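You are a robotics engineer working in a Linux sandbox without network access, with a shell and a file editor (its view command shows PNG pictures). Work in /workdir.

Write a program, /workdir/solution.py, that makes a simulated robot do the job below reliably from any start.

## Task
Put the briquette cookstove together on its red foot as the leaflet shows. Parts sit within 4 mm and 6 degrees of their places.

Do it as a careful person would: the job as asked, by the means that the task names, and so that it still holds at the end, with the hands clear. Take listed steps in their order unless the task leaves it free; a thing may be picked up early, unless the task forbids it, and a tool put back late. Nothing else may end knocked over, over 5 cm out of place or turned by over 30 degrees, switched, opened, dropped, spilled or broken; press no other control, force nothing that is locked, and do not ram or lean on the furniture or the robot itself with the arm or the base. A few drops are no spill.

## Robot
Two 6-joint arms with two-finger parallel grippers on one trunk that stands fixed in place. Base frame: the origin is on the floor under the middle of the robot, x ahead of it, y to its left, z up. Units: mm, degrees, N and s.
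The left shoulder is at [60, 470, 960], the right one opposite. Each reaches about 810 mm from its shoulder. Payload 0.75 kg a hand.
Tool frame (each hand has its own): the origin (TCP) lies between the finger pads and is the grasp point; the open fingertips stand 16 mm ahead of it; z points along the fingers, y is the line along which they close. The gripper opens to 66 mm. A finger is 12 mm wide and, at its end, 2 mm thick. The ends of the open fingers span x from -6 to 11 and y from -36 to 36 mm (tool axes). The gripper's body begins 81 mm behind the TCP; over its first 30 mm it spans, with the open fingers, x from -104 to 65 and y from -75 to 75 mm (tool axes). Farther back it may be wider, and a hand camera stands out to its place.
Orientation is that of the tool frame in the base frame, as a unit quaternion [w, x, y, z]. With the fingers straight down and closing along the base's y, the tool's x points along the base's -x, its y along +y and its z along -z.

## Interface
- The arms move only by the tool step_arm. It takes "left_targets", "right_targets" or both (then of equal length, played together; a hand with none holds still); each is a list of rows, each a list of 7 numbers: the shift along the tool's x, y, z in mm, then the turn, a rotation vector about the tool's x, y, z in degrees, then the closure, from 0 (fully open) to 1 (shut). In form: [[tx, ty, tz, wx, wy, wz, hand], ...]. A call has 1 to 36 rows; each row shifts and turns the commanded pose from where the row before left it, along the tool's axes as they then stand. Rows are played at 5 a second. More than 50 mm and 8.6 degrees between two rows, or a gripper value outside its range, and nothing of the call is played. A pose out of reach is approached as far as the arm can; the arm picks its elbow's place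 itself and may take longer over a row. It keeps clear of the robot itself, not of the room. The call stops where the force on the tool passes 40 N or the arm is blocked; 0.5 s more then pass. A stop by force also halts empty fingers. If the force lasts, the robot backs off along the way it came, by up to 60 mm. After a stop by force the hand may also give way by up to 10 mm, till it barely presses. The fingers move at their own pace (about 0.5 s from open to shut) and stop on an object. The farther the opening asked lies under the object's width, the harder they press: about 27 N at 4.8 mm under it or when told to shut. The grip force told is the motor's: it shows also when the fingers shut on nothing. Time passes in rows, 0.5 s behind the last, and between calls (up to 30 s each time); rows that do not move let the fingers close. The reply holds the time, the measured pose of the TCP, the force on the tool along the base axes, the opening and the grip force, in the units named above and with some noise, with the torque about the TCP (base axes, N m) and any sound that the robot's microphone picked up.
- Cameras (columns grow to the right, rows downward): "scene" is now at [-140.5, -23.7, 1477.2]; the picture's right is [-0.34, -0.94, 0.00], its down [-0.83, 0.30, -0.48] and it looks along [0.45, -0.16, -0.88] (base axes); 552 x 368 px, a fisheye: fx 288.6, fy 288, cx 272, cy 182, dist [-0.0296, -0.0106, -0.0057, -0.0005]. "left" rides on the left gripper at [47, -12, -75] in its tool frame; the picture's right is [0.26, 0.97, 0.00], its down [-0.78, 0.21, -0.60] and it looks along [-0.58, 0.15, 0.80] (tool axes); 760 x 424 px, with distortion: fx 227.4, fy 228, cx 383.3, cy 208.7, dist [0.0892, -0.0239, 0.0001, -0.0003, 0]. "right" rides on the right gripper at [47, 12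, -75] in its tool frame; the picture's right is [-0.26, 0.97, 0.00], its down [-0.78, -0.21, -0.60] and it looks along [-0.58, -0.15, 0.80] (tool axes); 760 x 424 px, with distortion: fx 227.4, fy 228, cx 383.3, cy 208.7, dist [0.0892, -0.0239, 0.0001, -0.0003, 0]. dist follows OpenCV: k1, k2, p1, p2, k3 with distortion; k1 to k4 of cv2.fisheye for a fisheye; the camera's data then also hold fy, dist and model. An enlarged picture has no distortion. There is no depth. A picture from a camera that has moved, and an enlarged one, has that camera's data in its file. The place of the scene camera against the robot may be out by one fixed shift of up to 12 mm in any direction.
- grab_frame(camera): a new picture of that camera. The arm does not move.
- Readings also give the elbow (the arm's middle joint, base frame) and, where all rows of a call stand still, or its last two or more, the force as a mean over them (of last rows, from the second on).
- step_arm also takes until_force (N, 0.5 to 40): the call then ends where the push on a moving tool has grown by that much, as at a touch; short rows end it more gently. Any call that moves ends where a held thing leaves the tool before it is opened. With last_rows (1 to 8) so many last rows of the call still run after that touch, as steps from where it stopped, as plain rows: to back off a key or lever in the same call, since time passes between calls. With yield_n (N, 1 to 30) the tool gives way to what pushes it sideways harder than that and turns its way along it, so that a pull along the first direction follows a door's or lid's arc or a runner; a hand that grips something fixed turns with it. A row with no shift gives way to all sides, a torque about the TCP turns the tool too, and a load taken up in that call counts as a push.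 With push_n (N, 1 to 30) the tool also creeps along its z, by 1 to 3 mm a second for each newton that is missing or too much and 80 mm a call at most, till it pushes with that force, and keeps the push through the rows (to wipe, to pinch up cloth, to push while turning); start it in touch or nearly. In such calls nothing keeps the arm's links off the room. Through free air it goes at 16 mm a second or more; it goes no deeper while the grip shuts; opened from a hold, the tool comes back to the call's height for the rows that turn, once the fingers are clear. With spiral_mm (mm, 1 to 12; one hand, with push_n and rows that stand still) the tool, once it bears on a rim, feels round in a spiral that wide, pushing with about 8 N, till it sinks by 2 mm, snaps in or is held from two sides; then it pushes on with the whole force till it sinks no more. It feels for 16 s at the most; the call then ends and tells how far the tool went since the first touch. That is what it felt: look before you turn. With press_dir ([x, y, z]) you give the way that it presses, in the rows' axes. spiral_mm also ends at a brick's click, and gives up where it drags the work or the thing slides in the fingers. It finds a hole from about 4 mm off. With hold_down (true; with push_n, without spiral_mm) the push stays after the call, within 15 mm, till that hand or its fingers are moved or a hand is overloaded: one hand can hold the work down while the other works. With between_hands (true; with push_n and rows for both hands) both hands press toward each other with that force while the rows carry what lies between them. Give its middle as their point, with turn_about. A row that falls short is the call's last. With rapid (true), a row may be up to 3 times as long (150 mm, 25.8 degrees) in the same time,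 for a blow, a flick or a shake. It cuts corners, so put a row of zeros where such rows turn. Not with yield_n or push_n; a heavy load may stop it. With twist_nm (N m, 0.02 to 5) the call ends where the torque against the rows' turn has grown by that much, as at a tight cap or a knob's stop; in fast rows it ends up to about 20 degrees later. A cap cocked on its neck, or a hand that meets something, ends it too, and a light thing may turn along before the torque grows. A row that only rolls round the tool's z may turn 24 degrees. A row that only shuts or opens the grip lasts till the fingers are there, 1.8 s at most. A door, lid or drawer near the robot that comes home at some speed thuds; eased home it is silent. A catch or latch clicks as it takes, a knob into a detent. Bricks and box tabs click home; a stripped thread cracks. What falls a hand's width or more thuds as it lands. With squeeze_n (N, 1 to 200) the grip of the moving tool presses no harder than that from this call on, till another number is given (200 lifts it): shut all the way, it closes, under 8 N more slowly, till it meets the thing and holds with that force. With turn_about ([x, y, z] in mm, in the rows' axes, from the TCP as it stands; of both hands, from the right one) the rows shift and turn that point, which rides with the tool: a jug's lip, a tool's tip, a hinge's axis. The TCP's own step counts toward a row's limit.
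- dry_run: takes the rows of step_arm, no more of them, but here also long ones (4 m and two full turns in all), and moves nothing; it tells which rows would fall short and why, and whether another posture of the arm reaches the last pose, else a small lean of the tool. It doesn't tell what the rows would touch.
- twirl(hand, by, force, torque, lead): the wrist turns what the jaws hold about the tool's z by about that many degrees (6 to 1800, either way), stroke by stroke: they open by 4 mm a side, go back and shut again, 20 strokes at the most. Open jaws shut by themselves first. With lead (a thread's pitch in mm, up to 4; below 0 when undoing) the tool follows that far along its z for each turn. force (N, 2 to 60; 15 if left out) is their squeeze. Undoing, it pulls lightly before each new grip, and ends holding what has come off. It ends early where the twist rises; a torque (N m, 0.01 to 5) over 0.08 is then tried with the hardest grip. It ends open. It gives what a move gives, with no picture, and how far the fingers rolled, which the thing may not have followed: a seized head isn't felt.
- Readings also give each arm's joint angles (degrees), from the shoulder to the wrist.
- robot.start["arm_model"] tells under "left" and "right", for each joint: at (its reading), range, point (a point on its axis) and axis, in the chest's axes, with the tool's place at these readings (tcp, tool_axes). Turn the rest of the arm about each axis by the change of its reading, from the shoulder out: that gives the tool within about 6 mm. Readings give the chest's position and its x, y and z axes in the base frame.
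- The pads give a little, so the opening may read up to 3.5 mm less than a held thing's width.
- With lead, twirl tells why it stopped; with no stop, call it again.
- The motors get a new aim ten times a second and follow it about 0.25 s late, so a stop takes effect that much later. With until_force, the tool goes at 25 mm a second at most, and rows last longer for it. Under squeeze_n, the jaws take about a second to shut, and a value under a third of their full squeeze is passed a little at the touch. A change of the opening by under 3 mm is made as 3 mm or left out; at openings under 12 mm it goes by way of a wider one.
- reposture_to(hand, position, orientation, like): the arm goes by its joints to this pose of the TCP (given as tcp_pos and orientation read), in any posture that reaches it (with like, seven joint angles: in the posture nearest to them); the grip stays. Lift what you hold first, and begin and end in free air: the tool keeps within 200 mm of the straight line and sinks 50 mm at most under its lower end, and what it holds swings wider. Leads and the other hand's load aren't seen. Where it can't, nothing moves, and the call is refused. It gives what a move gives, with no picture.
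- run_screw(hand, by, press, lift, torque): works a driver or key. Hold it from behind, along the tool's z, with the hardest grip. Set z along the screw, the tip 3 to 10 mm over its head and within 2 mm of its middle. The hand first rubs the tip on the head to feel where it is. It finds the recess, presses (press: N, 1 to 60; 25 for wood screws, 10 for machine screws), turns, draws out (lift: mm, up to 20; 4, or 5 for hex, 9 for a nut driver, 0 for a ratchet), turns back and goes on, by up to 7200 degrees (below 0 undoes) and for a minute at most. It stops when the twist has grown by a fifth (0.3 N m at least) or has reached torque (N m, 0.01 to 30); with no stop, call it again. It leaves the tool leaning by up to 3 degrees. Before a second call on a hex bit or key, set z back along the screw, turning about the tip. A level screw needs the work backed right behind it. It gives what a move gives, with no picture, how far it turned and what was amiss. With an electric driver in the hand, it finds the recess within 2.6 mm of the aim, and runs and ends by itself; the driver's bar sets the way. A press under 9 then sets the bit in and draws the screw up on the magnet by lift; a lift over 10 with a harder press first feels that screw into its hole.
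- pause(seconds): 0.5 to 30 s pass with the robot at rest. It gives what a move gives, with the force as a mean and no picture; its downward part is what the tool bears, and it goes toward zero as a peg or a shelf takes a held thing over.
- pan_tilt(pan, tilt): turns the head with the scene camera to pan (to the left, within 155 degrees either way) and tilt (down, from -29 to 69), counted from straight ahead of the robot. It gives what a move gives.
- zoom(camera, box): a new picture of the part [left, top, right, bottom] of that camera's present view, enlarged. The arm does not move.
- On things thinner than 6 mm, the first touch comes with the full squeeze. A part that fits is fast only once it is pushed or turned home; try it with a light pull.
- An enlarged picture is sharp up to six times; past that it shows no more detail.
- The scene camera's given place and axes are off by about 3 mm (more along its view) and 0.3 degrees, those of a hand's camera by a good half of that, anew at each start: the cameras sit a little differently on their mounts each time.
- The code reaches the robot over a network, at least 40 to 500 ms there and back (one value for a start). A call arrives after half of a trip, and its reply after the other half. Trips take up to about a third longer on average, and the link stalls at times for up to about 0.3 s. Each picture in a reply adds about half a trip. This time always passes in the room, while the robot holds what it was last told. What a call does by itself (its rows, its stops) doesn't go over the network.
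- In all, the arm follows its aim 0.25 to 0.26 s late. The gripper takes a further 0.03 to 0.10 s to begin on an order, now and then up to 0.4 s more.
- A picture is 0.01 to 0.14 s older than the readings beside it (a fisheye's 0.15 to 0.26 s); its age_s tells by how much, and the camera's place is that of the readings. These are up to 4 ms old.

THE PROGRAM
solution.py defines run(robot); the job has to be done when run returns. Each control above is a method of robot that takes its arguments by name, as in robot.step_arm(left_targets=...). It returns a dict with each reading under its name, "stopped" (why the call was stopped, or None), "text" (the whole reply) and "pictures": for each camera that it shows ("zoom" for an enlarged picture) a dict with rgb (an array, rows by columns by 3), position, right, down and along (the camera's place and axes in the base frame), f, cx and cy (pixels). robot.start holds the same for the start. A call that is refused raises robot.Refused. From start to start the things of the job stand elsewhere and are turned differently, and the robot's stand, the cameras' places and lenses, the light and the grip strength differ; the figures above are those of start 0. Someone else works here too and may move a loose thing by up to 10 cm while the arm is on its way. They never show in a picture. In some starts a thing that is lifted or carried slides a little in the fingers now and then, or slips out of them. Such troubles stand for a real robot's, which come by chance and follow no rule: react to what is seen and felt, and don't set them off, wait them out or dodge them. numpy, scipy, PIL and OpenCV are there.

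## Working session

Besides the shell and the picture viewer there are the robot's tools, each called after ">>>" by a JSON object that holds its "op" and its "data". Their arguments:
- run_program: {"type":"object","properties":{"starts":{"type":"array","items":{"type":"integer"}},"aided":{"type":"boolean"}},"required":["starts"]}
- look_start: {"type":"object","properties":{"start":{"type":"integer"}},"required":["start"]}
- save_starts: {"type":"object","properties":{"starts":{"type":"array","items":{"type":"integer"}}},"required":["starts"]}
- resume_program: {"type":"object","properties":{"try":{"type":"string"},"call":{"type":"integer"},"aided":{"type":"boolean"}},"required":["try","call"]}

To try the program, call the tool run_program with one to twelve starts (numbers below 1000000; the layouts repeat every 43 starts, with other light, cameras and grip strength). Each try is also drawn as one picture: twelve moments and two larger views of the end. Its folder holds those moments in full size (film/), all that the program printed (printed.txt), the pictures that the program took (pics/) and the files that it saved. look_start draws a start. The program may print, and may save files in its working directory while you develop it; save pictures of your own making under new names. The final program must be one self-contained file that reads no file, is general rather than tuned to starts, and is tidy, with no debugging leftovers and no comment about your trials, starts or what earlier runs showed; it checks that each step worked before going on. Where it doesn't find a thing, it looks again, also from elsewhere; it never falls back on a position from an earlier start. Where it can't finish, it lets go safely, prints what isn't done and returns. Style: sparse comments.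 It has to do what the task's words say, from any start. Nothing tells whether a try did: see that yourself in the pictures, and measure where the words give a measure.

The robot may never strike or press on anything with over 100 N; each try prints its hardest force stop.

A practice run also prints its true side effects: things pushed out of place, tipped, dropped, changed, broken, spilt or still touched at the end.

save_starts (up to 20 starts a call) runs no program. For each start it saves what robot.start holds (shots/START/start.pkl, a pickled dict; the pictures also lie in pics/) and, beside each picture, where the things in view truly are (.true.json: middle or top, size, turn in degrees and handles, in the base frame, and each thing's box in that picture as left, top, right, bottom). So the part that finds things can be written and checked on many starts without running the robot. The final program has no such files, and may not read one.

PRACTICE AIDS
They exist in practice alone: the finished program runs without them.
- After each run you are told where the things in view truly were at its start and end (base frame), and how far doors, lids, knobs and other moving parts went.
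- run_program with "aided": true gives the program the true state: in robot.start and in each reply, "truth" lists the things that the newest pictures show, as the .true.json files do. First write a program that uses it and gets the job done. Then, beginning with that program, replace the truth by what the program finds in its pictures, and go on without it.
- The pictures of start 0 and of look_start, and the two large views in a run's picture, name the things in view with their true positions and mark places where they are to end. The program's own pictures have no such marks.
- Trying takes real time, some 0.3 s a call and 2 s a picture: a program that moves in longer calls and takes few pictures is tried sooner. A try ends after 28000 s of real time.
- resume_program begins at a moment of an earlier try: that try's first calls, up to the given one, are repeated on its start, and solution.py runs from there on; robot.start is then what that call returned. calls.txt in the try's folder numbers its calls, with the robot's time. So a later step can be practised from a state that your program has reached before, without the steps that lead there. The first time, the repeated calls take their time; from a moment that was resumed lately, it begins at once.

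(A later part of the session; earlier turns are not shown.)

```bash
cd /workdir && cat src/a_geom.py src/b_shapes.py
```

```text
"""Assembles the ring briquette cookstove: all parts are located by fitting their edges in the cameras' pictures."""
from collections import namedtuple
from itertools import product

import cv2
import numpy as np
from scipy.spatial import ConvexHull
from scipy.spatial.transform import Rotation

TABLE = 740.0
UP = np.array([0.0, 0.0, 1.0])


# ---------------------------------------------------------------- geometry

def rotvec(v):
    return cv2.Rodrigues(np.asarray(v, float).reshape(3, 1))[0]


def turn_of(R):
    return Rotation.from_matrix(R).as_rotvec()


def rot_z(deg):
    c, s = np.cos(np.radians(deg)), np.sin(np.radians(deg))
    return np.array([[c, -s, 0], [s, c, 0], [0, 0, 1.0]])


def rot_y(deg):
    c, s = np.cos(np.radians(deg)), np.sin(np.radians(deg))
    return np.array([[c, 0, s], [0, 1.0, 0], [-s, 0, c]])


def pose(R=None, p=(0, 0, 0)):
    T = np.eye(4)
    T[:3, 3] = p
    if R is not None:
        T[:3, :3] = R
    return T


def flat(x, y, z, yaw=0.0):
    return pose(rot_z(yaw), (x, y, z))


def inv(T):
    return pose(T[:3, :3].T, -T[:3, :3].T @ T[:3, 3])


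def screw(d):
    return pose(rotvec(np.radians(d[3:])), d[:3])


def unscrew(T):
    return np.r_[T[:3, 3], np.degrees(turn_of(T[:3, :3]))]


def adjoint(T):
    R = T[:3, :3]
    return np.block([[R, np.radians(np.cross(T[:3, 3], R.T).T)], [np.zeros((3, 3)), R]])


def apply(T, P):
    return np.asarray(P, float) @ T[:3, :3].T + T[:3, 3]


def shifted(T, d):
    return pose(T[:3, :3], T[:3, 3] + d)


def yaw_of(T):
    return np.degrees(np.arctan2(T[1, 0] - T[0, 1], T[0, 0] + T[1, 1]))


def lean_of(T):
    return np.degrees(np.arccos(np.clip(T[2, 2], -1, 1)))


def bearing(d):
    return np.degrees(np.arctan2(d[1], d[0]))


def polar(r, deg, z=0.0):
    return np.array([r * np.cos(np.radians(deg)), r * np.sin(np.radians(deg)), z])


def wrap(deg, period=360.0):
    return (deg + period / 2) % period - period / 2


def unit(v):
    return v / (np.linalg.norm(v, axis=-1, keepdims=True) + 1e-12)


def norm(v):
    return np.linalg.norm(v, axis=-1)


# ---------------------------------------------------------------- shapes of the parts

BARE, BLACK, RED, WOOD, CLAY, BRASS, STEEL, ROBOT = range(8)
# Brightness, red over green and green over blue of each material, as logarithms against the table's.
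TINT = np.array([[0, 0, 0], [-1.2, -0.07, -0.2], [-0.85, 0.55, -0.15], [-0.4, 0.2, 0.25], [-0.3, 0.2, 0.08],
                 [-0.5, 0.2, 0.6], [-0.15, -0.03, -0.1], [-1.4, -0.07, -0.2]])
CHANNELS = np.array([1.0, 1.6, 1.3])


class Shape:
    """Solids (tubes along z, convex blocks) with the edges that a camera can see on them."""

    def __init__(self, material):
        self.material = material
        self.tubes, self.blocks, self.rings, self.lines, self.walls = [], [], [], [], []
        self.corners = np.zeros((0, 3))

    def tube(self, outer, inner, z0, z1, at=(0, 0), material=None, rings=None, wall=True):
        self.tubes.append((at[0], at[1], outer, inner, z0, z1, self.material if material is None else material))
        if rings is None:
            rings = [(outer, z0), (outer, z1)] + ([(inner, z1)] if inner else [])
        self.rings += [(at[0], at[1], r, z) for r, z in rings]
        if wall:
            self.walls.append((at[0], at[1], outer, z0, z1))
        return self.enclose([polar(outer * 1.05, a, z) + [at[0], at[1], 0] for a in range(0, 360, 30) for z in (z0, z1)])

    def block(self, points):
        planes = np.unique(ConvexHull(points).equations.round(4), axis=0)
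        self.blocks.append((planes, self.material))
        return self.enclose(points)

    def box(self, size, z0, z1, T=np.eye(4)):
        x, y = size[0] / 2, size[1] / 2
        low, high = (apply(T, [(x, y, z), (-x, y, z), (-x, -y, z), (x, -y, z)]) for z in (z0, z1))
        self.lines += list(zip(low, high))
        return self.loop(low).loop(high).block(np.vstack([low, high]))

    def slot(self, size, z, T):
        x, y = size[0] / 2, size[1] / 2
        return self.loop(apply(T, [(x, y, z), (-x, y, z), (-x, -y, z), (x, -y, z)]))

    def loop(self, points):
        points = np.array(points, float)
        self.lines += list(zip(points, np.roll(points, 1, 0)))
        return self

    def enclose(self, points):
        self.corners = np.vstack([self.corners, points])
        self.centre = (self.corners.min(0) + self.corners.max(0)) / 2
        self.radius = norm(self.corners - self.centre).max()
        self.height = self.corners[:, 2].max()
        return self

    def edges(self, eye, gap):
        """Points along the edges and outlines as seen from eye, their tangents, and which edge each lies on."""
        P, D = [], []
        for x, y, r, z in self.rings:
            n = max(10, int(2 * np.pi * r / gap))
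            a = (np.arange(n) + 0.5) * 2 * np.pi / n
            P.append(np.c_[x + r * np.cos(a), y + r * np.sin(a), np.full(n, z)])
            D.append(np.c_[-np.sin(a), np.cos(a), np.zeros(n)])
        lines = list(self.lines)
        for x, y, r, z0, z1 in self.walls:
            d = eye[:2] - (x, y)
            if norm(d) > r * 1.02:
                for side in (1, -1):
                    p = polar(r, bearing(d) + side * np.degrees(np.arccos(r / norm(d)))) + [x, y, 0]
                    lines.append((p + z0 * UP, p + z1 * UP))
        for a, b in lines:
            n = max(1, int(norm(b - a) / gap))
            P.append(a + (b - a) * ((np.arange(n) + 0.5) / n)[:, None])
            D.append(np.tile(unit(b - a), (n, 1)))
        return np.vstack(P), np.vstack(D), np.repeat(np.arange(len(P)), [len(p) for p in P])

    def cast(self, eye, rays, grow=0.0):
        """Where along each ray it first meets the shape (grown by so much), and the material there."""
        best, what = np.full(len(rays), np.inf), np.zeros(len(rays), int)

        def meet(t0, t1, material):
            t = np.where((t0 < t1) & (t0 > 0), t0, np.inf)
            what[t < best] = material
            np.minimum(best, t, out=best)

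        dz = np.where(np.abs(rays[:, 2]) < 1e-9, 1e-9, rays[:, 2])
        aa = rays[:, 0] ** 2 + rays[:, 1] ** 2 + 1e-12
        for x, y, outer, inner, z0, z1, material in self.tubes:
            o = eye[:2] - (x, y)
            mid = -(rays[:, :2] @ o) / aa
            miss = o @ o - mid ** 2 * aa
            half = np.sqrt(np.maximum((outer + grow) ** 2 - miss, 0) / aa)
            za, zb = (z0 - grow - eye[2]) / dz, (z1 + grow - eye[2]) / dz
            t0, t1 = np.maximum(np.minimum(za, zb), mid - half), np.minimum(np.maximum(za, zb), mid + half)
            if inner > max(grow, 0):
                hole = np.sqrt(np.maximum((inner - grow) ** 2 - miss, 0) / aa)
                meet(t0, np.minimum(t1, mid - hole), material)
                t0 = np.maximum(t0, mid + hole)
            meet(t0, t1, material)
        for planes, material in self.blocks:
            slope = rays @ planes[:, :3].T
            slope[np.abs(slope) < 1e-9] = 1e-9
            t = (grow - planes[:, 3] - planes[:, :3] @ eye) / slope
            meet(np.where(slope < 0, t, -np.inf).max(1), np.where(slope > 0, t, np.inf).min(1), material)
        return best, what

    def distance(self, P):
        best = np.full(len(P), np.inf)
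        for x, y, outer, inner, z0, z1, _ in self.tubes:
            r = np.hypot(P[:, 0] - x, P[:, 1] - y)
            a = np.maximum(r - outer, inner - r) if inner else r - outer
            b = np.maximum(z0 - P[:, 2], P[:, 2] - z1)
            best = np.minimum(best, np.where((a > 0) & (b > 0), np.hypot(a, b), np.maximum(a, b)))
        for planes, _ in self.blocks:
            best = np.minimum(best, (P @ planes[:, :3].T + planes[:, 3]).max(1))
        return best

    def skin(self, gap):
        """Points spread over the surface."""
        axes = [np.arange(a - gap / 4, b + gap, gap) for a, b in zip(self.corners.min(0), self.corners.max(0))]
        P = np.stack(np.meshgrid(*axes), -1).reshape(-1, 3)
        P = P[np.abs(self.distance(P)) < 0.6 * gap]
        for _ in range(3):
            d = self.distance(P)
            P = P - d[:, None] * unit(np.stack([self.distance(P + 0.01 * e) - d for e in np.eye(3)], 1))
        return P


THIRDS = (0, 120, 240)
SOCKET_RADIUS, SLOT_RADIUS, RACK_PITCH = 60.2, 40.0, 48.0


def make_shapes():
    foot = Shape(RED).tube(80, 0, 0, 15, rings=[(80, 0), (80, 13.3)])
    foot.tube(34.1, 30.3, 15, 17.6, material=BLACK, rings=[(34.1, 15.3), (34.1, 17.4), (30.3, 16.7), (30.3, 15.3)], wall=False)
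    grate = Shape(BLACK).tube(52, 0, 0, 5, wall=False).tube(45, 39.5, 15, 18, rings=[], wall=False)
    grate.tube(46.4, 38.1, 5, 15.7, rings=[(46.4, 5), (46.4, 15.7), (38.1, 15.4), (38.1, 5)])
    ring = Shape(BLACK).tube(45.6, 40, 0, 8.5, rings=[(45.6, 0)], wall=False)
    ring.tube(56, 18, 8.5, 13.1, rings=[(56, 8.5), (56, 13.1)]).tube(22, 18, 13.1, 31)
    for a in THIRDS:
        at = polar(SOCKET_RADIUS, a)
        foot.tube(11, 6.3, 15, 32, at, BLACK, rings=[(11, 15.3), (11, 32), (6.1, 31.3)])
        grate.tube(11.4, 4.7, 0, 4.6, at)
        T = pose(rot_z(a), polar(SLOT_RADIUS, a))
        ring.box((26.6, 12.4), 13.1, 26, T).slot((22.5, 6.4), 25.3, T)
    rest = Shape(STEEL)
    half = [(10.1, 0), (10.1, 18.5), (21, 30.3), (21, 39.7)]
    outline = np.array(half + [(-x, z) for x, z in half[::-1]])
    faces = [np.c_[outline[:, 0], np.full(8, y), outline[:, 1]] for y in (-3, 3)]
    rest.loop(faces[0]).loop(faces[1]).lines.extend(zip(*faces))
    rest.block(np.vstack([f[1:7] for f in faces])).block(np.vstack([f[[0, 1, 6, 7]] for f in faces]))
    pillar = Shape(BRASS).tube(5.8, 0, 0, 50.7).tube(3.7, 0, 50.7, 62.3, rings=[])
    pillar.tube(2.6, 0, 62.3, 64, rings=[(2.5, 64)], wall=False)
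    block = Shape(WOOD).box((55, 150), 0, 26)
    holder = Shape(WOOD).box((55, 150), 0, 10)
    for k in (-1, 0, 1):
        block.rings.append((0, k * RACK_PITCH, 7, 26))
        holder.box((32, 17.5), 10, 22, flat(0, k * RACK_PITCH, 0))
    shapes = dict(
        foot=foot, grate=grate, ring=ring, rest=rest, block=block, holder=holder,
        cup=Shape(STEEL).tube(29, 26.2, 0, 22).tube(27, 0, 0, 3, rings=[], wall=False),
        pillar=pillar,
        liner=Shape(CLAY).tube(37, 29, 0, 72),
        jacket=Shape(STEEL).tube(50, 47, 0, 100))
    for shape in shapes.values():
        shape.points = shape.skin(np.clip(shape.radius / 9, 4, 8))
    return shapes


def section(z, x0, x1, y0, y1):
    return [(x, y, z) for x in (x0, x1) for y in (y0, y1)]


def make_finger(side):
    cuts = [section(16, -3, 6.5, 0, 2.5), section(-30, -21, 22, 3, 27), section(-50, -30, 33, 4, 33),
            section(-59, -30, 33, 5, 33), section(-60, -23, 24, 5, 31), section(-81, -23, 24, 5, 31)]
    tip, stem = (np.vstack(group) * [1, side, 1] for group in (cuts[:2], cuts[1:4]))
    finger = Shape(ROBOT).block(tip).block(stem).block(np.vstack(cuts[4:]) * [1, side, 1])
    finger.points = np.vstack([tip, Shape(ROBOT).block(tip).skin(4), Shape(ROBOT).block(stem).skin(9)])
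    return finger


def make_palm(side):
    palm = Shape(ROBOT)
    for z0, z1, *rest in ((-81, -113, -24, 24, -78, 78), (-113, -220, -30, 30, -30, 30), (-88, -140, -106, -58, -23, 23),
                          (-115, -145, -60, -30, -15, 15), (-72, -100, 42, 67, *sorted((-side * 2, -side * 26)))):
        palm.block(np.array(section(z0, *rest) + section(z1, *rest)))
    palm.points = np.vstack([palm.corners, palm.skin(16)])
    return palm


def make_link(length, radius):
    link = Shape(ROBOT).tube(radius, 0, -20, length + 20)
    link.points = link.skin(30)
    return link
```

```bash
cd /workdir && cat src/c_vision.py src/d_table.py
```

```text
# ---------------------------------------------------------------- pictures and pose fitting

class Node:
    """A frame that rides on its parent, with or without a shape."""

    def __init__(self, name, T=np.eye(4), parent=None, shape=None, margin=0.0):
        self.name, self.T, self.parent, self.shape, self.margin = name, T.copy(), parent, shape, margin
        self.at = None

    def world(self):
        return self.parent.world() @ self.T if self.parent else self.T

    def rides_on(self, other):
        return self is other or (self.parent is not None and self.parent.rides_on(other))

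    def nudge(self, d):
        self.T = self.T @ screw(d)


class Belief:
    """The joint covariance of all that is estimated. A frame counts six: mm and degrees about its own axes."""

    def __init__(self):
        self.cov, self.items = np.zeros((0, 0)), []

    def add(self, item, spread):
        item.at = slice(len(self.cov), len(self.cov) + len(spread))
        self.cov = np.pad(self.cov, (0, len(spread)))
        self.items.append(item)
        self.loosen(item, spread)
        return item

    def loosen(self, item, spread, frame=None):
        root = np.diag(spread) if frame is None else adjoint(inv(item.world()) @ frame) * spread
        self.cov[item.at, item.at] += root @ root.T

    def reset(self, node, T, parent, spread):
        node.T, node.parent = T.copy(), parent
        self.cov[node.at] = self.cov[:, node.at] = 0
        self.loosen(node, spread)

    def twist(self, node, frame):
        """How the node moves with each estimated quantity, told in the given frame."""
        G = np.zeros((6, len(self.cov)))
        while node:
            if node.at:
                G[:, node.at] += adjoint(inv(frame) @ node.world())
            node = node.parent
        return G

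    def between(self, node, other, frame=None):
        frame = node.world() if frame is None else frame
        return self.twist(node, frame) - self.twist(other, frame)

    def spread(self, node, other):
        G = self.between(node, other)
        return np.sqrt(np.maximum(np.diag(G @ self.cov @ G.T), 0))

    def replace(self, node, G):
        self.cov[node.at] = G @ self.cov
        self.cov[:, node.at] = self.cov @ G.T

    def attach(self, node, parent):
        self.replace(node, self.between(node, parent))
        node.T, node.parent = inv(parent.world()) @ node.world() if parent else node.world(), parent

    def state(self):
        return [dict(vars(item)) for item in self.items]

    def restore(self, state):
        for item, values in zip(self.items, state):
            vars(item).update(values)

    def nudge(self, x):
        for item in self.items:
            item.nudge(x[item.at])


def camera_pose(pic):
    u, _, v = np.linalg.svd(np.c_[pic['right'], pic['down'], pic['along']])
    return pose(u @ v, pic['position'])


class View:
    """A picture and the frame of the camera that took it."""

    def __init__(self, pic, camera):
        self.pic, self.camera, self.f = pic, camera, pic['f']
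        self.size = np.array(pic['rgb'].shape[1::-1])
        c = np.log(cv2.GaussianBlur(pic['rgb'].astype(np.float32), (0, 0), 0.7) + 14)
        self.tint = np.dstack([c.mean(2), c[..., 0] - c[..., 1], c[..., 1] - c[..., 2]]) * np.float32(CHANNELS)
        self.blurs = {}

    def blurred(self, blur):
        if blur not in self.blurs:
            self.blurs[blur] = cv2.GaussianBlur(self.tint, (0, 0), 0.7 * blur)
        return self.blurs[blur]

    def pixels(self, X):
        pic = self.pic
        z = np.maximum(X[..., 2], 1e-3)
        a, b = X[..., 0] / z, X[..., 1] / z
        if pic.get('model') == 'fisheye':
            r = np.hypot(a, b) + 1e-9
            t = np.arctan(r)
            g = t * np.polyval([*pic['dist'][::-1], 1], t * t) / r
            a, b = a * g, b * g
        elif 'dist' in pic:
            k1, k2, p1, p2, k3 = pic['dist']
            r2 = np.minimum(a * a + b * b, 3.6)
            g = 1 + k1 * r2 + k2 * r2 ** 2 + k3 * r2 ** 3
            a, b = a * g + 2 * p1 * a * b + p2 * (r2 + 2 * a * a), b * g + p1 * (r2 + 2 * b * b) + 2 * p2 * a * b
        return np.stack([pic['cx'] + self.f * a, pic['cy'] + pic.get('fy', self.f) * b], -1)

    def project(self, P):
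        return self.pixels(apply(inv(self.camera.world()), P))

    def inside(self, uv, border=3):
        return ((uv > border) & (uv < self.size - 1 - border)).all(-1)

    def sample(self, uv, image=None):
        uv = uv.astype(np.float32)
        return cv2.remap(self.tint if image is None else image, uv[..., 0], uv[..., 1], cv2.INTER_LINEAR,
                         borderMode=cv2.BORDER_REPLICATE)


def first_hit(bodies, eye, rays, grow):
    best, what, who = np.full(len(rays), np.inf), np.zeros(len(rays), int), np.full(len(rays), None)
    for body in bodies:
        T = inv(body.world())
        o, d = apply(T, eye), rays @ T[:3, :3].T
        to = body.shape.centre - o
        near = np.flatnonzero(to @ to - np.maximum(d @ to, 0) ** 2 < (body.shape.radius + body.margin + 1) ** 2)
        if len(near):
            t, material = body.shape.cast(o, d[near], body.margin or grow)
            nearer = t < best[near]
            best[near[nearer]], what[near[nearer]], who[near[nearer]] = t[nearer], material[nearer], body
    return best, what, who


class Trace:
    """The edge points of one body that a view should show, with the change of colour expected across each."""

    def __init__(self, view, body, others, count=260):
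        self.view, self.body = view, body
        W, C, shape = body.world(), view.camera.world(), body.shape
        eye = C[:3, 3]
        self.scale = view.f / max(apply(inv(C), apply(W, shape.centre))[2], 0.5 * norm(apply(W, shape.centre) - eye))
        P, D, edge = shape.edges(apply(inv(W), eye), max(3.0 / self.scale, shape.radius * 12 / count))
        X, along = apply(W, P), D @ W[:3, :3].T
        rays, depth = unit(X - eye), norm(X - eye)
        across = np.cross(rays, along)
        keep = view.inside(view.project(X)) & (rays @ C[:3, 2] > 0.4) & (norm(across) > 0.25)
        P, D, edge, X, rays, depth, across = (a[keep] for a in (P, D, edge, X, rays, depth, unit(across)))
        keep = first_hit(others, eye, rays, -0.35)[0] > depth - 0.5
        P, D, edge, X, depth, across = (a[keep] for a in (P, D, edge, X, depth, across))
        step = across * max(0.9, 1.2 / self.scale)
        sides = [first_hit(others, eye, unit(X + s * step - eye), 0.0) for s in (1, -1)]
        keep = np.all([(t > depth - np.where(who == body, 24, 7)) & (m != ROBOT) for t, m, who in sides], 0)
        ma, mb = sides[0][1], sides[1][1]
        self.P, self.D, self.edge, self.across = P[keep], D[keep], edge[keep], (across @ W[:3, :3])[keep]
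        ma, mb = ma[keep], mb[keep]
        change = (TINT[ma] - TINT[mb]) * CHANNELS
        self.signed = (norm(change) > 0.3) & ((ma != STEEL) & (mb != STEEL) | (norm(change) > 0.9))
        self.change = unit(change)
        self.outline = (ma != mb) | (shape.material == STEEL)
        self.place()

    def place(self):
        T = inv(self.view.camera.world()) @ self.body.world()
        self.X = apply(T, self.P)
        self.uv = self.view.pixels(self.X)
        self.t = unit(self.view.pixels(apply(T, self.P + 0.2 * self.D)) - self.uv)
        n = self.t[:, ::-1] * (1, -1)
        side = self.view.pixels(apply(T, self.P + 0.2 * self.across)) - self.uv
        self.n = n * np.where((n * side).sum(1) < 0, -1, 1)[:, None]

    def jacobian(self):
        """How each point moves in the picture as the body shifts and turns."""
        R = self.view.camera.world()[:3, :3].T @ self.body.world()[:3, :3]
        slope = np.stack([self.view.pixels(self.X + 0.1 * e) - self.uv for e in R.T], 2) * 10
        return np.concatenate([slope, np.radians(np.cross(self.P[:, None], slope))], 2)

    def agreement(self, uv, blur):
        """For each of several placings of the points, how much of an edge the blurred picture has there."""
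        d, image = self.n[:, None] * 1.2 * blur, self.view.blurred(blur)
        r = self.response(self.view.sample(uv + d, image) - self.view.sample(uv - d, image))
        return np.where(self.outline, 1.0, 0.4) @ np.tanh(r / np.where(self.signed, 0.3, 0.15)[:, None])

    def response(self, g):
        signed = np.einsum('n...c,nc->n...', g, self.change)
        shape = (-1,) + (1,) * (signed.ndim - 1)
        return np.where(self.signed.reshape(shape), signed, norm(g))

    def match(self, reach):
        """Finds the picture's edge along each normal, within reach pixels."""
        self.place()
        n = int(np.ceil(reach)) + 2
        s = np.arange(-n, n + 1.0)
        uv = self.uv[:, None] + s[:, None] * self.n[:, None]
        profile = sum(self.view.sample(uv + k * self.t[:, None]) for k in (-1.5, 0, 1.5)) / 3
        r = self.response(profile[:, 2:] - profile[:, :-2])
        a, b, c, s = r[:, :-2], r[:, 1:-1], r[:, 2:], s[2:-2]
        worth = np.where((b >= a) & (b > c), np.sqrt(np.clip(b, 0, 0.6)), 0) * np.exp(-0.7 * (s / reach) ** 2)
        k = worth.argmax(1)
        i = np.arange(len(k))
        a, b, c = a[i, k], b[i, k], c[i, k]
        self.offset = s[k] + np.clip((a - c) / (2 * np.minimum(a - 2 * b + c, -1e-6)), -0.5, 0.5)
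        self.strength = np.clip((b - 0.03) / 0.12, 0, 1) * (worth[i, k] > 0)
        self.found = self.uv + self.offset[:, None] * self.n

    def support(self, tolerance=0.9):
        """How many of the outline points have an edge close by, and how many there are."""
        close = max(1.2, tolerance * self.scale)
        self.match(close)
        good = (np.abs(self.offset) < close) & (self.strength > 0.15)
        return (good & self.outline).sum(), self.outline.sum()


def traces_of(views, bodies, others, count=260):
    traces = []
    for view in views:
        C = view.camera.world()
        for body in bodies:
            X = apply(inv(C) @ body.world(), body.shape.centre)
            slack = view.f * body.shape.radius / max(X[2], 1)
            if X[2] > 10 and view.inside(view.pixels(X), -slack):
                traces.append(Trace(view, body, others, count))
    return [t for t in traces if len(t.P) >= 4]


class Fit:
    """Moves what is believed, as far as its covariance allows, until the bodies' edges lie on those in the views."""

    def __init__(self, belief, views, bodies, others):
        self.belief, self.views, self.bodies, self.others = belief, views, bodies, others
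        size, axes = np.linalg.eigh(belief.cov)
        self.root = axes[:, size > 1e-8] * np.sqrt(size[size > 1e-8])
        self.before = belief.state()
        self.x = np.zeros(self.root.shape[1])
        self.H = np.eye(len(self.x))
        self.traces = []

    def undo(self):
        self.after = self.belief.state()
        self.belief.restore(self.before)

    def redo(self):
        self.belief.restore(self.after)
        return self

    def keep(self):
        self.belief.cov = self.root @ np.linalg.solve(self.H, self.root.T)
        return self

    def move(self, dx):
        self.x = self.x + dx
        self.belief.nudge(self.root @ dx)

    def trace(self, count):
        self.traces = traces_of(self.views, self.bodies, self.others, count)
        for t in self.traces:
            t.G = self.belief.between(t.body, t.view.camera) @ self.root

    def step(self, reach):
        H, g = np.eye(len(self.x)), -self.x
        for t in self.traces:
            t.place()
            r = ((t.found - t.uv) * t.n).sum(1)
            gate = max(0.7 + reach / 3, 0.7 * reach * t.scale)
            noise = np.hypot(0.5, 0.25 * t.scale) * np.sqrt(1 + len(r) / 40)
            w = t.strength * np.where(t.outline, 1, 0.5) / (1 + (r / gate) ** 2) ** 2 / noise ** 2
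            J = np.einsum('nik,ni->nk', t.jacobian(), t.n)
            known = J.T @ (J * w[:, None])
            damp = t.G.T @ np.linalg.inv(np.eye(6) + known * 0.12 ** 2)
            H, g = H + damp @ known @ t.G, g + damp @ J.T @ (w * r)
        self.H = H
        self.move(np.linalg.solve(H, g))

    def search(self, tries=2500):
        """A wide search over what is believed possible, from blurred to sharp."""
        self.trace(90)
        if not self.traces:
            return self
        rng = np.random.default_rng(0)
        Js = [t.jacobian() @ t.G for t in self.traces]
        count = sum(len(J) for J in Js)
        size, axes = np.linalg.eigh(sum(np.einsum('nik,nil->kl', J, J) for J in Js) / count)
        axes = axes[:, size > min(0.5, 0.1 * size.max())]
        Js = [J @ axes for J in Js]
        swing = {v: np.sqrt(np.concatenate([(J ** 2).sum((1, 2)) for t, J in zip(self.traces, Js) if t.view is v]).mean())
                 for v in {t.view for t in self.traces}}
        x = rng.normal(size=(tries, axes.shape[1])) * 1.3
        x[0] = 0
        for level in (0.16, 0.11, 0.075, 0.05, 0.03):
            score, H = 0, np.eye(x.shape[1])
            for t, J in zip(self.traces, Js):
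                blur = max(1, round(level * swing[t.view]))
                score = score + t.agreement((t.uv[..., None] + J @ x.T).transpose(0, 2, 1), blur) / count
                H += np.einsum('nik,nil->kl', J, J) * 3 / (count * blur ** 2)
            best = x[np.argsort(0.003 * (x ** 2).sum(1) - score)[:tries // 60]]
            x = np.repeat(best, 24, 0)
            x = np.vstack([best, x + rng.multivariate_normal(0 * x[0], np.linalg.inv(H), len(x))])
        self.move(axes @ x[0])
        return self

    def refine(self, reaches=(4, 2.5, 1.5, 1)):
        """Reaches are in mm at the body."""
        for reach in reaches:
            self.trace(260)
            for _ in range(2):
                for t in self.traces:
                    t.match(max(1.6 + reach / 2, reach * t.scale))
                self.step(reach)
                self.step(reach)
        return self

    def support(self, body=None, view=None):
        """The share of the outline that the pictures confirm, and the number of points behind it."""
        counts = [t.support() for t in self.traces if body in (None, t.body) and view in (None, t.view)]
        good, total = np.sum(counts, 0) if counts else (0, 0)
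        return good / max(total, 1), total


# ---------------------------------------------------------------- finding things on the table

class TableMap:
    """The scene camera's picture laid flat on the table, as differences from the bare table's colour."""
    CELL = 4.0

    def __init__(self, view):
        self.view = view
        self.xy = np.stack(np.meshgrid(np.arange(160, 860, self.CELL), np.arange(-760, 760, self.CELL), indexing='ij'), -1)
        x, y = self.xy.transpose(2, 0, 1)
        tint = self.layer(0)
        middle = (x > 380) & (x < 720) & (np.abs(y) < 560)
        terms = np.stack([(x / 500) ** i * (y / 500) ** j for i in range(3) for j in range(3 - i)], -1)
        self.bare = np.median(tint[middle], 0)
        for limit in (0.25, 0.15, 0.1):
            clean = middle & (norm(tint - self.bare) < limit)
            self.bare = terms @ np.linalg.lstsq(terms[clean], tint[clean], rcond=None)[0]
        on_table = (norm(tint - self.bare) < 0.25)[:, np.abs(y[0]) < 450].mean(1) > 0.5
        self.edge = x[on_table.argmax(), 0] + 8

    def layer(self, height):
        return self.view.sample(self.view.project(np.dstack([self.xy, np.full(self.xy.shape[:2], TABLE + height)])))

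    def spots(self, material, radius, height, count):
        """The likeliest places of a thing of that colour and size."""
        change = (self.layer(height) - self.bare).astype(np.float32)
        change[self.xy[..., 0] < self.edge] = 0
        differs = np.minimum(norm(change) / 0.3, 1)
        n = int(radius / self.CELL) + 6
        r = np.hypot(*np.mgrid[-n:n + 1, -n:n + 1]) * self.CELL
        disc, around = r <= radius, (r > radius + 8) & (r < radius + 22)
        colour = cv2.filter2D(change, -1, disc / disc.sum())
        score = cv2.filter2D(differs, -1, disc / disc.sum() - 0.6 * around / around.sum())
        wanted = TINT[material] * CHANNELS
        score -= 0.3 * norm(colour - wanted) / norm(wanted).clip(0.7)
        found = []
        for _ in range(count):
            spot = self.xy[np.unravel_index(score.argmax(), score.shape)]
            score[norm(self.xy - spot) < max(radius, 30)] = -np.inf
            found.append(spot)
        return found
```

```bash
cd /workdir && cat src/e_arm.py src/f_bench.py
```

```text
# ---------------------------------------------------------------- the arms

class Trouble(Exception):
    """A step that did not work out."""


UPPER, FORE, WRIST, BEND = 305.9, 300.0, 199.8, 11.23
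LOWEST, HIGHEST = np.array([-170, -100, 24, -165, 14, -168]), np.array([170, 68, 170, 165, 120, 168])
PLAY = np.array([0.16, 0.95, 0.3, 0.12, 0.12, 0.1])
OPEN = 66.0


def tool(p, heading, tilt):
    """Fingers down, closing level, and leant by tilt so that they point towards the heading."""
    return pose(rot_z(heading) @ rot_y(180 - tilt), p)


class Arm:
    """One arm. Its joint offsets and the shift of its base are learnt from what its camera sees."""

    def __init__(self, robot, belief, side):
        start = robot.start
        self.robot, self.belief, self.side, self.name = robot, belief, side, 'left' if side > 0 else 'right'
        self.shoulder = np.add(start['chest position'], (60, 470 * side, 0))
        self.error = np.zeros(9)
        belief.add(self, (1.3, 0.5, 0.5, 3.5, 2.5, 2, 7, 5, 2))
        self.commanded = self.pose_in(start)
        self.q = self.inverse(self.commanded)
        self.hand = belief.add(Node('hand', self.commanded), (0.6, 0.6, 0.6, 0.2, 0.2, 0.2))
        G = belief.twist(self.hand, self.hand.T)
        G[:, self.at] = self.sensitivity(self.q)
        belief.replace(self.hand, G)
        self.mount = inv(self.commanded) @ camera_pose(start['pictures'][self.name])
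        self.camera = belief.add(Node(self.name, self.mount, self.hand), (1.3, 1.3, 1.8, 0.25, 0.25, 0.25))
        self.shapes = make_finger(1), make_finger(-1), make_palm(side), make_link(FORE, 38), make_link(UPPER, 38)
        self.lag, self.heading = np.array([0, -0.7, 0.1, 0, -0.1, 0]), np.zeros(6)
        self.opening = self.asked = start[self.name + '_opening']
        self.held = None

    def nudge(self, d):
        self.error = self.error + d

    def pose_in(self, reply):
        w, x, y, z = reply[self.name + '_orientation']
        return pose(Rotation.from_quat([x, y, z, w]).as_matrix(), reply[self.name + '_tcp_pos'])

    def frames(self, q):
        upper = pose(rot_z(q[0]) @ rot_y(q[1] + BEND), self.shoulder)
        fore = pose(rot_z(q[0]) @ rot_y(q[1] + q[2]), apply(upper, UPPER * UP))
        R = fore[:3, :3] @ rot_z(q[3]) @ rot_y(q[4]) @ rot_z(q[5])
        return pose(R, apply(fore, FORE * UP) + WRIST * R[:, 2]), fore, upper

    def inverse(self, T):
        d = T[:3, 3] - WRIST * T[:3, 2] - self.shoulder
        span = norm(d)
        if not 20 < span < UPPER + FORE:
            return None
        rise = np.degrees(np.arctan2(norm(d[:2]), d[2]))
        upper = rise - np.degrees(np.arccos((UPPER ** 2 + span ** 2 - FORE ** 2) / (2 * UPPER * span)))
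        fore = rise + np.degrees(np.arccos((FORE ** 2 + span ** 2 - UPPER ** 2) / (2 * FORE * span)))
        M = (rot_z(bearing(d)) @ rot_y(fore)).T @ T[:3, :3]
        return np.array([bearing(d), upper - BEND, fore - upper + BEND, bearing(M[:, 2]), lean_of(M), bearing((-M[2, 0], M[2, 1]))])

    def model(self, q):
        return shifted(self.frames(q + self.error[:6])[0], self.error[6:])

    def sensitivity(self, q):
        back = inv(self.model(q))
        turns = [unscrew(back @ self.model(q + 0.1 * e)) * 10 for e in np.eye(6)]
        return np.c_[np.transpose(turns), np.vstack([back[:3, :3], np.zeros((3, 3))])]

    def joints_for(self, T):
        """The joint readings at which the hand is truly at T, or None."""
        residual = inv(self.model(self.q)) @ self.hand.T
        q = self.inverse(shifted(T @ inv(residual), -self.error[6:]))
        if q is not None:
            q = q - self.error[:6]
            if ((q > LOWEST) & (q < HIGHEST)).all():
                return q

    def strain(self, T):
        """How awkward the posture for T is: little when easy, infinite when out of reach."""
        q = self.joints_for(T)
        if q is None:
            return np.inf
        over = np.maximum([(52 - q[2]) / 14, (38 - q[4]) / 12, (abs(q[3]) - 50) / 40, (abs(q[5]) - 110) / 30, (q[2] - 150) / 10], 0)
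        return (over ** 2).sum() + (q[5] / 200) ** 2

    def bodies(self, T=None, opening=None):
        """The arm's own solids, as it is or as it would be at T."""
        q = self.q if T is None else self.joints_for(T)
        return self.bodies_at(q, self.hand if T is None else Node('hand', T), self.opening if opening is None else opening)

    def bodies_at(self, q, hand, opening):
        _, fore, upper = self.frames(q)
        fingers = [Node('finger', flat(0, s * opening / 2, 0), hand, shape, 2.0) for s, shape in zip((1, -1), self.shapes)]
        return fingers + [Node('palm', parent=hand, shape=self.shapes[2], margin=8.0),
                          Node('link', fore, None, self.shapes[3], 12.0), Node('link', upper, None, self.shapes[4], 12.0)]

    def follow(self, reading):
        """Carries the hand's estimated pose over to a new reading."""
        q = self.inverse(reading)
        if q is None:
            raise Trouble('the %s arm is at full stretch' % self.name)
        old, new = self.model(self.q), self.model(q)
        step = unscrew(inv(old) @ new)
        way = norm(step[:3]) + 3 * norm(step[3:])
        kept = np.exp(-way / 200)
        G = kept * self.belief.twist(self.hand, self.hand.T)
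        G[:, self.at] = self.sensitivity(q) - kept * self.sensitivity(self.q)
        self.belief.replace(self.hand, G)
        self.belief.loosen(self.hand, np.repeat([0.8, 0.25], 3) * np.sqrt(1 - kept ** 2 + 0.03 * min(way, 2)))
        self.hand.T, self.q = new @ screw(kept * unscrew(inv(old) @ self.hand.T)), q

    def take(self, reply):
        self.follow(self.pose_in(reply))
        self.opening = reply[self.name + '_opening']
        self.force = np.array(reply[self.name + '_wrist_force'])
        if 'commanded pose is now the measured' in reply['text']:
            self.commanded = self.pose_in(reply)

    def send(self, rows, **options):
        closure = 1 - self.asked / OPEN
        for i in range(0, len(rows), 36):
            batch = [[*map(float, row), closure] for row in rows[i:i + 36]]
            reply = self.robot.step_arm(**{self.name + '_targets': batch}, **options)
            self.take(reply)
            if reply['stopped']:
                self.commanded = self.pose_in(reply)
                return reply['stopped']

    def rows_to(self, T):
        step = unscrew(inv(self.commanded) @ T)
        n = int(max(norm(step[:3]) / 48, norm(step[3:]) / 8.4)) + 1
        self.commanded = T
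        return [np.r_[rotvec(np.radians(step[3:]) * i / n).T @ step[:3], step[3:]] / n for i in range(n)]

    def play(self, way, pace=30.0, free=True, **options):
        """Moves through the joint readings of way, pace mm a row, with each joint's friction led by its play."""
        rows, q = [], self.q
        for goal in way:
            length = norm(self.model(goal)[:3, 3] - self.model(q)[:3, 3])
            n = int(max(length, 7 * np.abs(goal - q).max()) / pace) + 1
            self.heading = np.clip(self.heading + (goal - q) / 0.06, -1, 1)
            for point in np.linspace(q, goal, n + 1)[1:]:
                rows += self.rows_to(self.frames(point + self.lag + PLAY * self.heading)[0])
            q = goal
        stopped = self.send(rows + [np.zeros(6)], **options)
        if free and not stopped:
            self.lag = self.lag + 0.8 * np.clip(q - self.q, -1.5, 1.5)
        return stopped

    def straight(self, T, pace=12.0, **options):
        start = self.hand.T
        step = unscrew(inv(start) @ T)
        n = int(norm(step[:3]) / 15) + 1
        way = [self.joints_for(start @ screw(step * (i + 1) / n)) for i in range(n)]
        if any(q is None for q in way):
            raise Trouble('out of the %s arm\'s reach' % self.name)
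        return self.play(way, pace, **options)

    def miss(self, T, point=(0, 0, 0)):
        return apply(self.hand.T, point) - apply(T, point)

    def settle(self, T, tolerance, point=(0, 0, 0), tries=4):
        """Goes to T, and again until that point of the hand is within tolerance across and twice that in height."""
        for _ in range(tries):
            if self.straight(T):
                raise Trouble('the %s hand met something' % self.name)
            if norm(self.miss(T, point) * (1, 1, 0.5)) < tolerance:
                return

    def fingers(self, opening):
        self.asked = min(opening, OPEN)
        self.send([np.zeros(6)] * 3)


# ---------------------------------------------------------------- the workbench: seeing and travelling

# Of each loose thing: the radius and height of its blot in the table map, and the turn after which it looks the same.
LOOSE = dict(foot=(78, 12, 120), grate=(52, 10, 120), ring=(54, 14, 120), block=(42, 20, 180), holder=(42, 12, 180),
             liner=(42, 36, 0), jacket=(56, 50, 0), cup=(30, 11, 0))
RACKS = dict(block=('pillar', 6), holder=('rest', 10))
SEEN = 0.55


def clearance(movers, obstacles, table=True):
    """The least gap between two sets of bodies, beyond their margins."""
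    gap = 80.0
    placed = [(o, o.world()) for o in obstacles]
    centres = np.array([apply(W, o.shape.centre) for o, W in placed]).reshape(-1, 3)
    radii = np.array([o.shape.radius + o.margin for o in obstacles])
    for body in movers:
        W = body.world()
        P = apply(W, body.shape.points)
        if table:
            gap = min(gap, P[:, 2].min() - TABLE - body.margin)
        for i in np.flatnonzero(norm(centres - apply(W, body.shape.centre)) - radii - body.shape.radius - body.margin < gap):
            near = P[norm(P - centres[i]) < radii[i] + gap + body.margin]
            if len(near):
                other, frame = placed[i]
                gap = min(gap, other.shape.distance(apply(inv(frame), near)).min() - body.margin - other.margin)
    return gap


class Bench:
    def __init__(self, robot):
        self.robot, self.belief, self.shapes = robot, Belief(), make_shapes()
        self.left, self.right = self.arms = [Arm(robot, self.belief, side) for side in (1, -1)]
        self.things, self.parts, self.lenses = {}, [], dict(robot.start['pictures'])
        self.leaflet = Node('leaflet', flat(900, 0, TABLE), None, Shape(BARE).box((250, 900), 0, 290))
        self.scene = None

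    def other(self, arm):
        return self.arms[arm is self.left]

    def add(self, name, T=np.eye(4), parent=None, spread=(0,) * 6):
        return self.belief.add(Node(name, T, parent, self.shapes[name]), spread)

    def group(self, node):
        return [p for p in self.parts if p.rides_on(node)]

    def solids(self):
        return self.parts + self.left.bodies() + self.right.bodies()

    # ------------------------------------------------------------ pictures

    def snap(self, camera, points=None):
        """A new picture, enlarged round the points if there are any."""
        if points is None:
            pic = self.robot.grab_frame(camera=camera.name)['pictures'][camera.name]
        else:
            lens = View(self.lenses[camera.name], camera)
            uv = np.clip(lens.project(points), 0, lens.size - 1)
            frame = np.array([1.0, 1.0]) if camera is self.scene else lens.size / lens.size[1]
            half = frame * np.clip((np.ptp(uv, axis=0) / 2 / frame).max() + 6, 36, lens.size[1] / 2 - 2)
            middle = np.clip((uv.min(0) + uv.max(0)) / 2, half, lens.size - 1 - half)
            box = [int(v) for v in (*(middle - half), *(middle + half))]
            pic = self.robot.zoom(camera=camera.name, box=box)['pictures']['zoom']
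        for arm in self.arms:
            if camera is arm.camera:
                arm.follow(camera_pose(pic) @ inv(arm.mount))
        return View(pic, camera)

    def extent(self, bodies, margin=0.0):
        P = np.vstack([apply(b.world(), b.shape.corners) for b in bodies])
        return np.vstack([P + margin * s * e for e in np.eye(3) for s in (1, -1)])

    def doubt(self, body, camera):
        spread = self.belief.spread(body, camera)
        return norm(spread[:3]) + np.radians(norm(spread[3:])) * body.shape.radius

    def fit(self, views, focus):
        """The better of a fit from the present belief and one after a wide search."""
        doubt = max(self.doubt(focus, view.camera) for view in views)
        fits = []
        for wide in (False, True):
            fit = Fit(self.belief, views, self.parts, self.solids())
            (fit.search().refine((4,)) if wide else fit).refine((2.5, 1.5, 1))
            merit = (fit.support(focus)[0] + fit.support()[0]) / 2
            fits.append((merit, fit))
            fit.undo()
            if merit > 0.85 and doubt < 8:
                break
        return max(fits, key=lambda f: f[0])[1].redo()

    def confirms(self, fit, body):
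        share, count = fit.support(body)
        return share > SEEN and count >= 10

    def look(self, cameras, focus, points=None):
        """Fits all that the cameras see, and tells whether the body in focus is where it is believed to be."""
        for part in self.parts:
            if part.parent is None:
                self.belief.loosen(part, (0.15, 0.15, 0, 0, 0, 0.1))
        points = self.extent([focus], 15) if points is None else points
        views = [self.snap(c, None if self.doubt(focus, c) > 14 else points) for c in cameras]
        for again in (False, True):
            fit = self.fit(views, focus)
            found = self.confirms(fit, focus)
            if found and (again or fit.support()[0] > 0.75):
                fit.keep()
                return True
            fit.undo()
            for arm in self.arms:
                if arm.camera in cameras and not again:
                    self.belief.loosen(arm.hand, (3, 3, 3, 1, 1, 1))
        return False

    # ------------------------------------------------------------ the survey

    def survey(self):
        """With the arms out of the way, finds every loose thing that is not where it was last seen."""
        for arm in self.arms:
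            self.park(arm)
        if self.scene is None:
            self.robot.pan_tilt(pan=0, tilt=48)
            self.robot.pause(seconds=0.5)
            self.lenses['scene'] = self.robot.grab_frame(camera='scene')['pictures']['scene']
            self.scene = self.belief.add(Node('scene', camera_pose(self.lenses['scene'])), (6, 6, 6, 0.3, 0.3, 0.3))
            for name in LOOSE:
                self.things[name] = self.add(name)
            self.racked = {name: [self.add(kind, flat(0, k * RACK_PITCH, z), self.things[name], (0.5, 0.5, 0, 1.2, 1.2, 1.5))
                                  for k in (-1, 0, 1)] for name, (kind, z) in RACKS.items()}
        self.map = TableMap(self.snap(self.scene))
        views = [self.snap(self.scene, [(x, y + dy, TABLE) for x in (330, 760) for dy in (-250, 250)]) for y in (380, 0, -380)]
        fit = Fit(self.belief, views, self.parts, self.solids()).refine((1.5,))
        lost = [t for t in self.things.values() if t not in self.parts or t.parent is None and not self.confirms(fit, t)]
        fit.undo()
        self.parts = [p for p in self.parts if not any(p.rides_on(t) for t in lost)]
        return [thing.name for thing in lost if not self.find(thing, views)]

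    def find(self, thing, views):
        radius, height, period = LOOSE[thing.name]
        group = [n for n in self.belief.items if isinstance(n, Node) and n.shape and n.rides_on(thing)]
        solids, guesses = self.solids() + group, []
        for spot in self.map.spots(thing.shape.material, radius, height, 8):
            if any(p.parent is None and norm(p.T[:2, 3] - spot) < 40 for p in self.parts):
                continue
            view = min(views, key=lambda v: norm(v.project(np.r_[spot, TABLE]) - v.size / 2))
            for yaw in range(0, period or 1, 30):
                self.belief.reset(thing, flat(*spot, TABLE, yaw), None, (22, 22, 0, 0, 0, 10 if period else 0))
                fit = Fit(self.belief, [view], group, solids).search(1200).refine((5, 2.5, 1.5))
                share, count = fit.support()
                guesses.append((share * min(count / 60, 1), thing.T))
                fit.undo()
            if max(share for share, _ in guesses) > 0.75:
                break
        for _, T in sorted(guesses, key=lambda g: -g[0])[:3]:
            self.belief.reset(thing, T, None, (4, 4, 0, 0, 0, 3 if period else 0))
            view = self.snap(self.scene, self.extent(group, 15))
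            if period == 120:
                fit = Fit(self.belief, [view], group, solids).refine((4, 2))
                T = thing.T
                fit.undo()
                thing.T = max((T @ flat(0, 0, 0, yaw) for yaw in range(-60, 60, 3)), key=lambda T: self.detail(view, thing, T))
            fit = Fit(self.belief, [view], group, solids).refine()
            if self.confirms(fit, thing):
                fit.keep()
                self.parts += group
                return True
            fit.undo()
        return False

    def detail(self, view, body, T):
        """How much of a body's edges, inner ones too, the view shows if it stands at T."""
        body = Node(body.name, T, None, body.shape)
        trace = Trace(view, body, self.solids() + [body])
        trace.match(1.5)
        return (trace.strength * (np.abs(trace.offset) < 1.5)).mean()

    # ------------------------------------------------------------ travelling

    def obstacles(self, arm):
        return [p for p in self.parts if not p.rides_on(arm.hand)] + [self.leaflet] + self.other(arm).bodies()

    def room(self, arm, q, obstacles):
        hand = Node('hand', arm.model(q))
        load = [Node(p.name, p.T, hand, p.shape) for p in self.group(arm.hand)]
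        return clearance(arm.bodies_at(q, hand, max(arm.opening, arm.asked)) + load, obstacles)

    def raised(self, arm, T, height):
        """Joints for T lifted to that height, drawn in and stood upright as far as the reach needs."""
        T = shifted(T, UP * max(height - T[2, 3], 0))
        inward = unit((arm.shoulder - T[:3, 3]) * (1, 1, 0))
        for pull in range(0, 300, 15):
            for upright in (0, 10, 20):
                q = arm.joints_for(shifted(T @ pose(rot_y(upright)), pull * inward))
                if q is not None:
                    return q
        return arm.q

    def travel(self, arm, T):
        """Goes to T by the lowest way that keeps well clear of everything."""
        goal = arm.joints_for(T)
        if goal is None:
            raise Trouble('out of the %s arm\'s reach' % arm.name)
        if self.room(arm, goal, self.other(arm).bodies()) < min(15, self.room(arm, goal, [])):
            self.park(self.other(arm))
        obstacles = self.obstacles(arm)
        wanted = 18 + 1.5 * norm(self.belief.spread(arm.hand, self.scene)[:3]) if self.scene else 18
        ends = [(arm.model(q)[:3, 3], self.room(arm, q, obstacles)) for q in (arm.q, goal)]
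        ways = []
        for height in min(arm.hand.T[2, 3], T[2, 3]) + np.array([0, 30, 60, 90, 120, 160, 200, 250, 300]):
            way = [arm.q, self.raised(arm, arm.hand.T, height), self.raised(arm, T, height), goal]
            shortfall = 0
            for a, b in zip(way, way[1:]):
                for q in np.linspace(a, b, int(np.abs(b - a).max() / 2.5) + 2)[1:]:
                    p = arm.model(q)[:3, 3]
                    needed = min(wanted, *(gap + 0.2 * norm((p - end)[:2]) - 2 for end, gap in ends))
                    shortfall = max(shortfall, needed - self.room(arm, q, obstacles))
            ways.append((shortfall, way))
            if shortfall <= 0:
                break
        shortfall, way = min(ways, key=lambda w: w[0])
        if shortfall > 10:
            raise Trouble('no clear way for the %s hand' % arm.name)
        if arm.play([b for a, b in zip(way, way[1:]) if np.abs(b - a).max() > 0.3] or [goal]):
            raise Trouble('the %s hand met something on its way' % arm.name)

    def park(self, arm):
        T = tool((280, 590 * arm.side, 1030), 28 * arm.side, 0)
        if norm(arm.miss(T)) > 30:
            self.travel(arm, T)

    def watch(self, arm, target, ghosts, eye):
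        """Posts the idle hand where its camera sees the target points past the ghosts, from another side than eye."""
        middle = target.mean(0)
        solids = [p for p in self.parts if not p.rides_on(self.other(arm).hand)] + ghosts
        posts = []
        for turn, distance, elevation, sight in product(range(-60, 61, 15), (220, 270, 330), (20, 30, 42), (42, 54)):
            heading = bearing(middle - arm.shoulder) + turn
            camera = middle + distance * polar(-np.cos(np.radians(elevation)), heading, np.sin(np.radians(elevation)))
            T = tool(camera, heading, 90 - elevation - sight) @ pose(p=-arm.mount[:3, 3])
            cost = 0.5 * arm.strain(T) + distance / 200 + elevation / 40 + 1.5 * (unit(camera - middle) @ unit(eye - middle)) ** 2
            posts.append((cost + 0.5 * min(norm(arm.miss(T)) / 60, 1), T, camera))
        best = (np.inf, None)
        for cost, T, camera in sorted(posts, key=lambda p: p[0]):
            if cost >= best[0]:
                break
            hidden = first_hit(solids, camera, unit(target - camera), -0.5)[0] < norm(target - camera) - 25
            cost += 4 * hidden.mean()
            if cost < best[0] and clearance(arm.bodies(T, OPEN), solids + [self.leaflet]) > 28:
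                best = (cost, T)
        if best[1] is None:
            self.park(arm)
            return self.scene
        if norm(arm.miss(best[1])) > 20:
            self.travel(arm, best[1])
        if arm.asked < OPEN:
            arm.fingers(OPEN)
        return arm.camera
```

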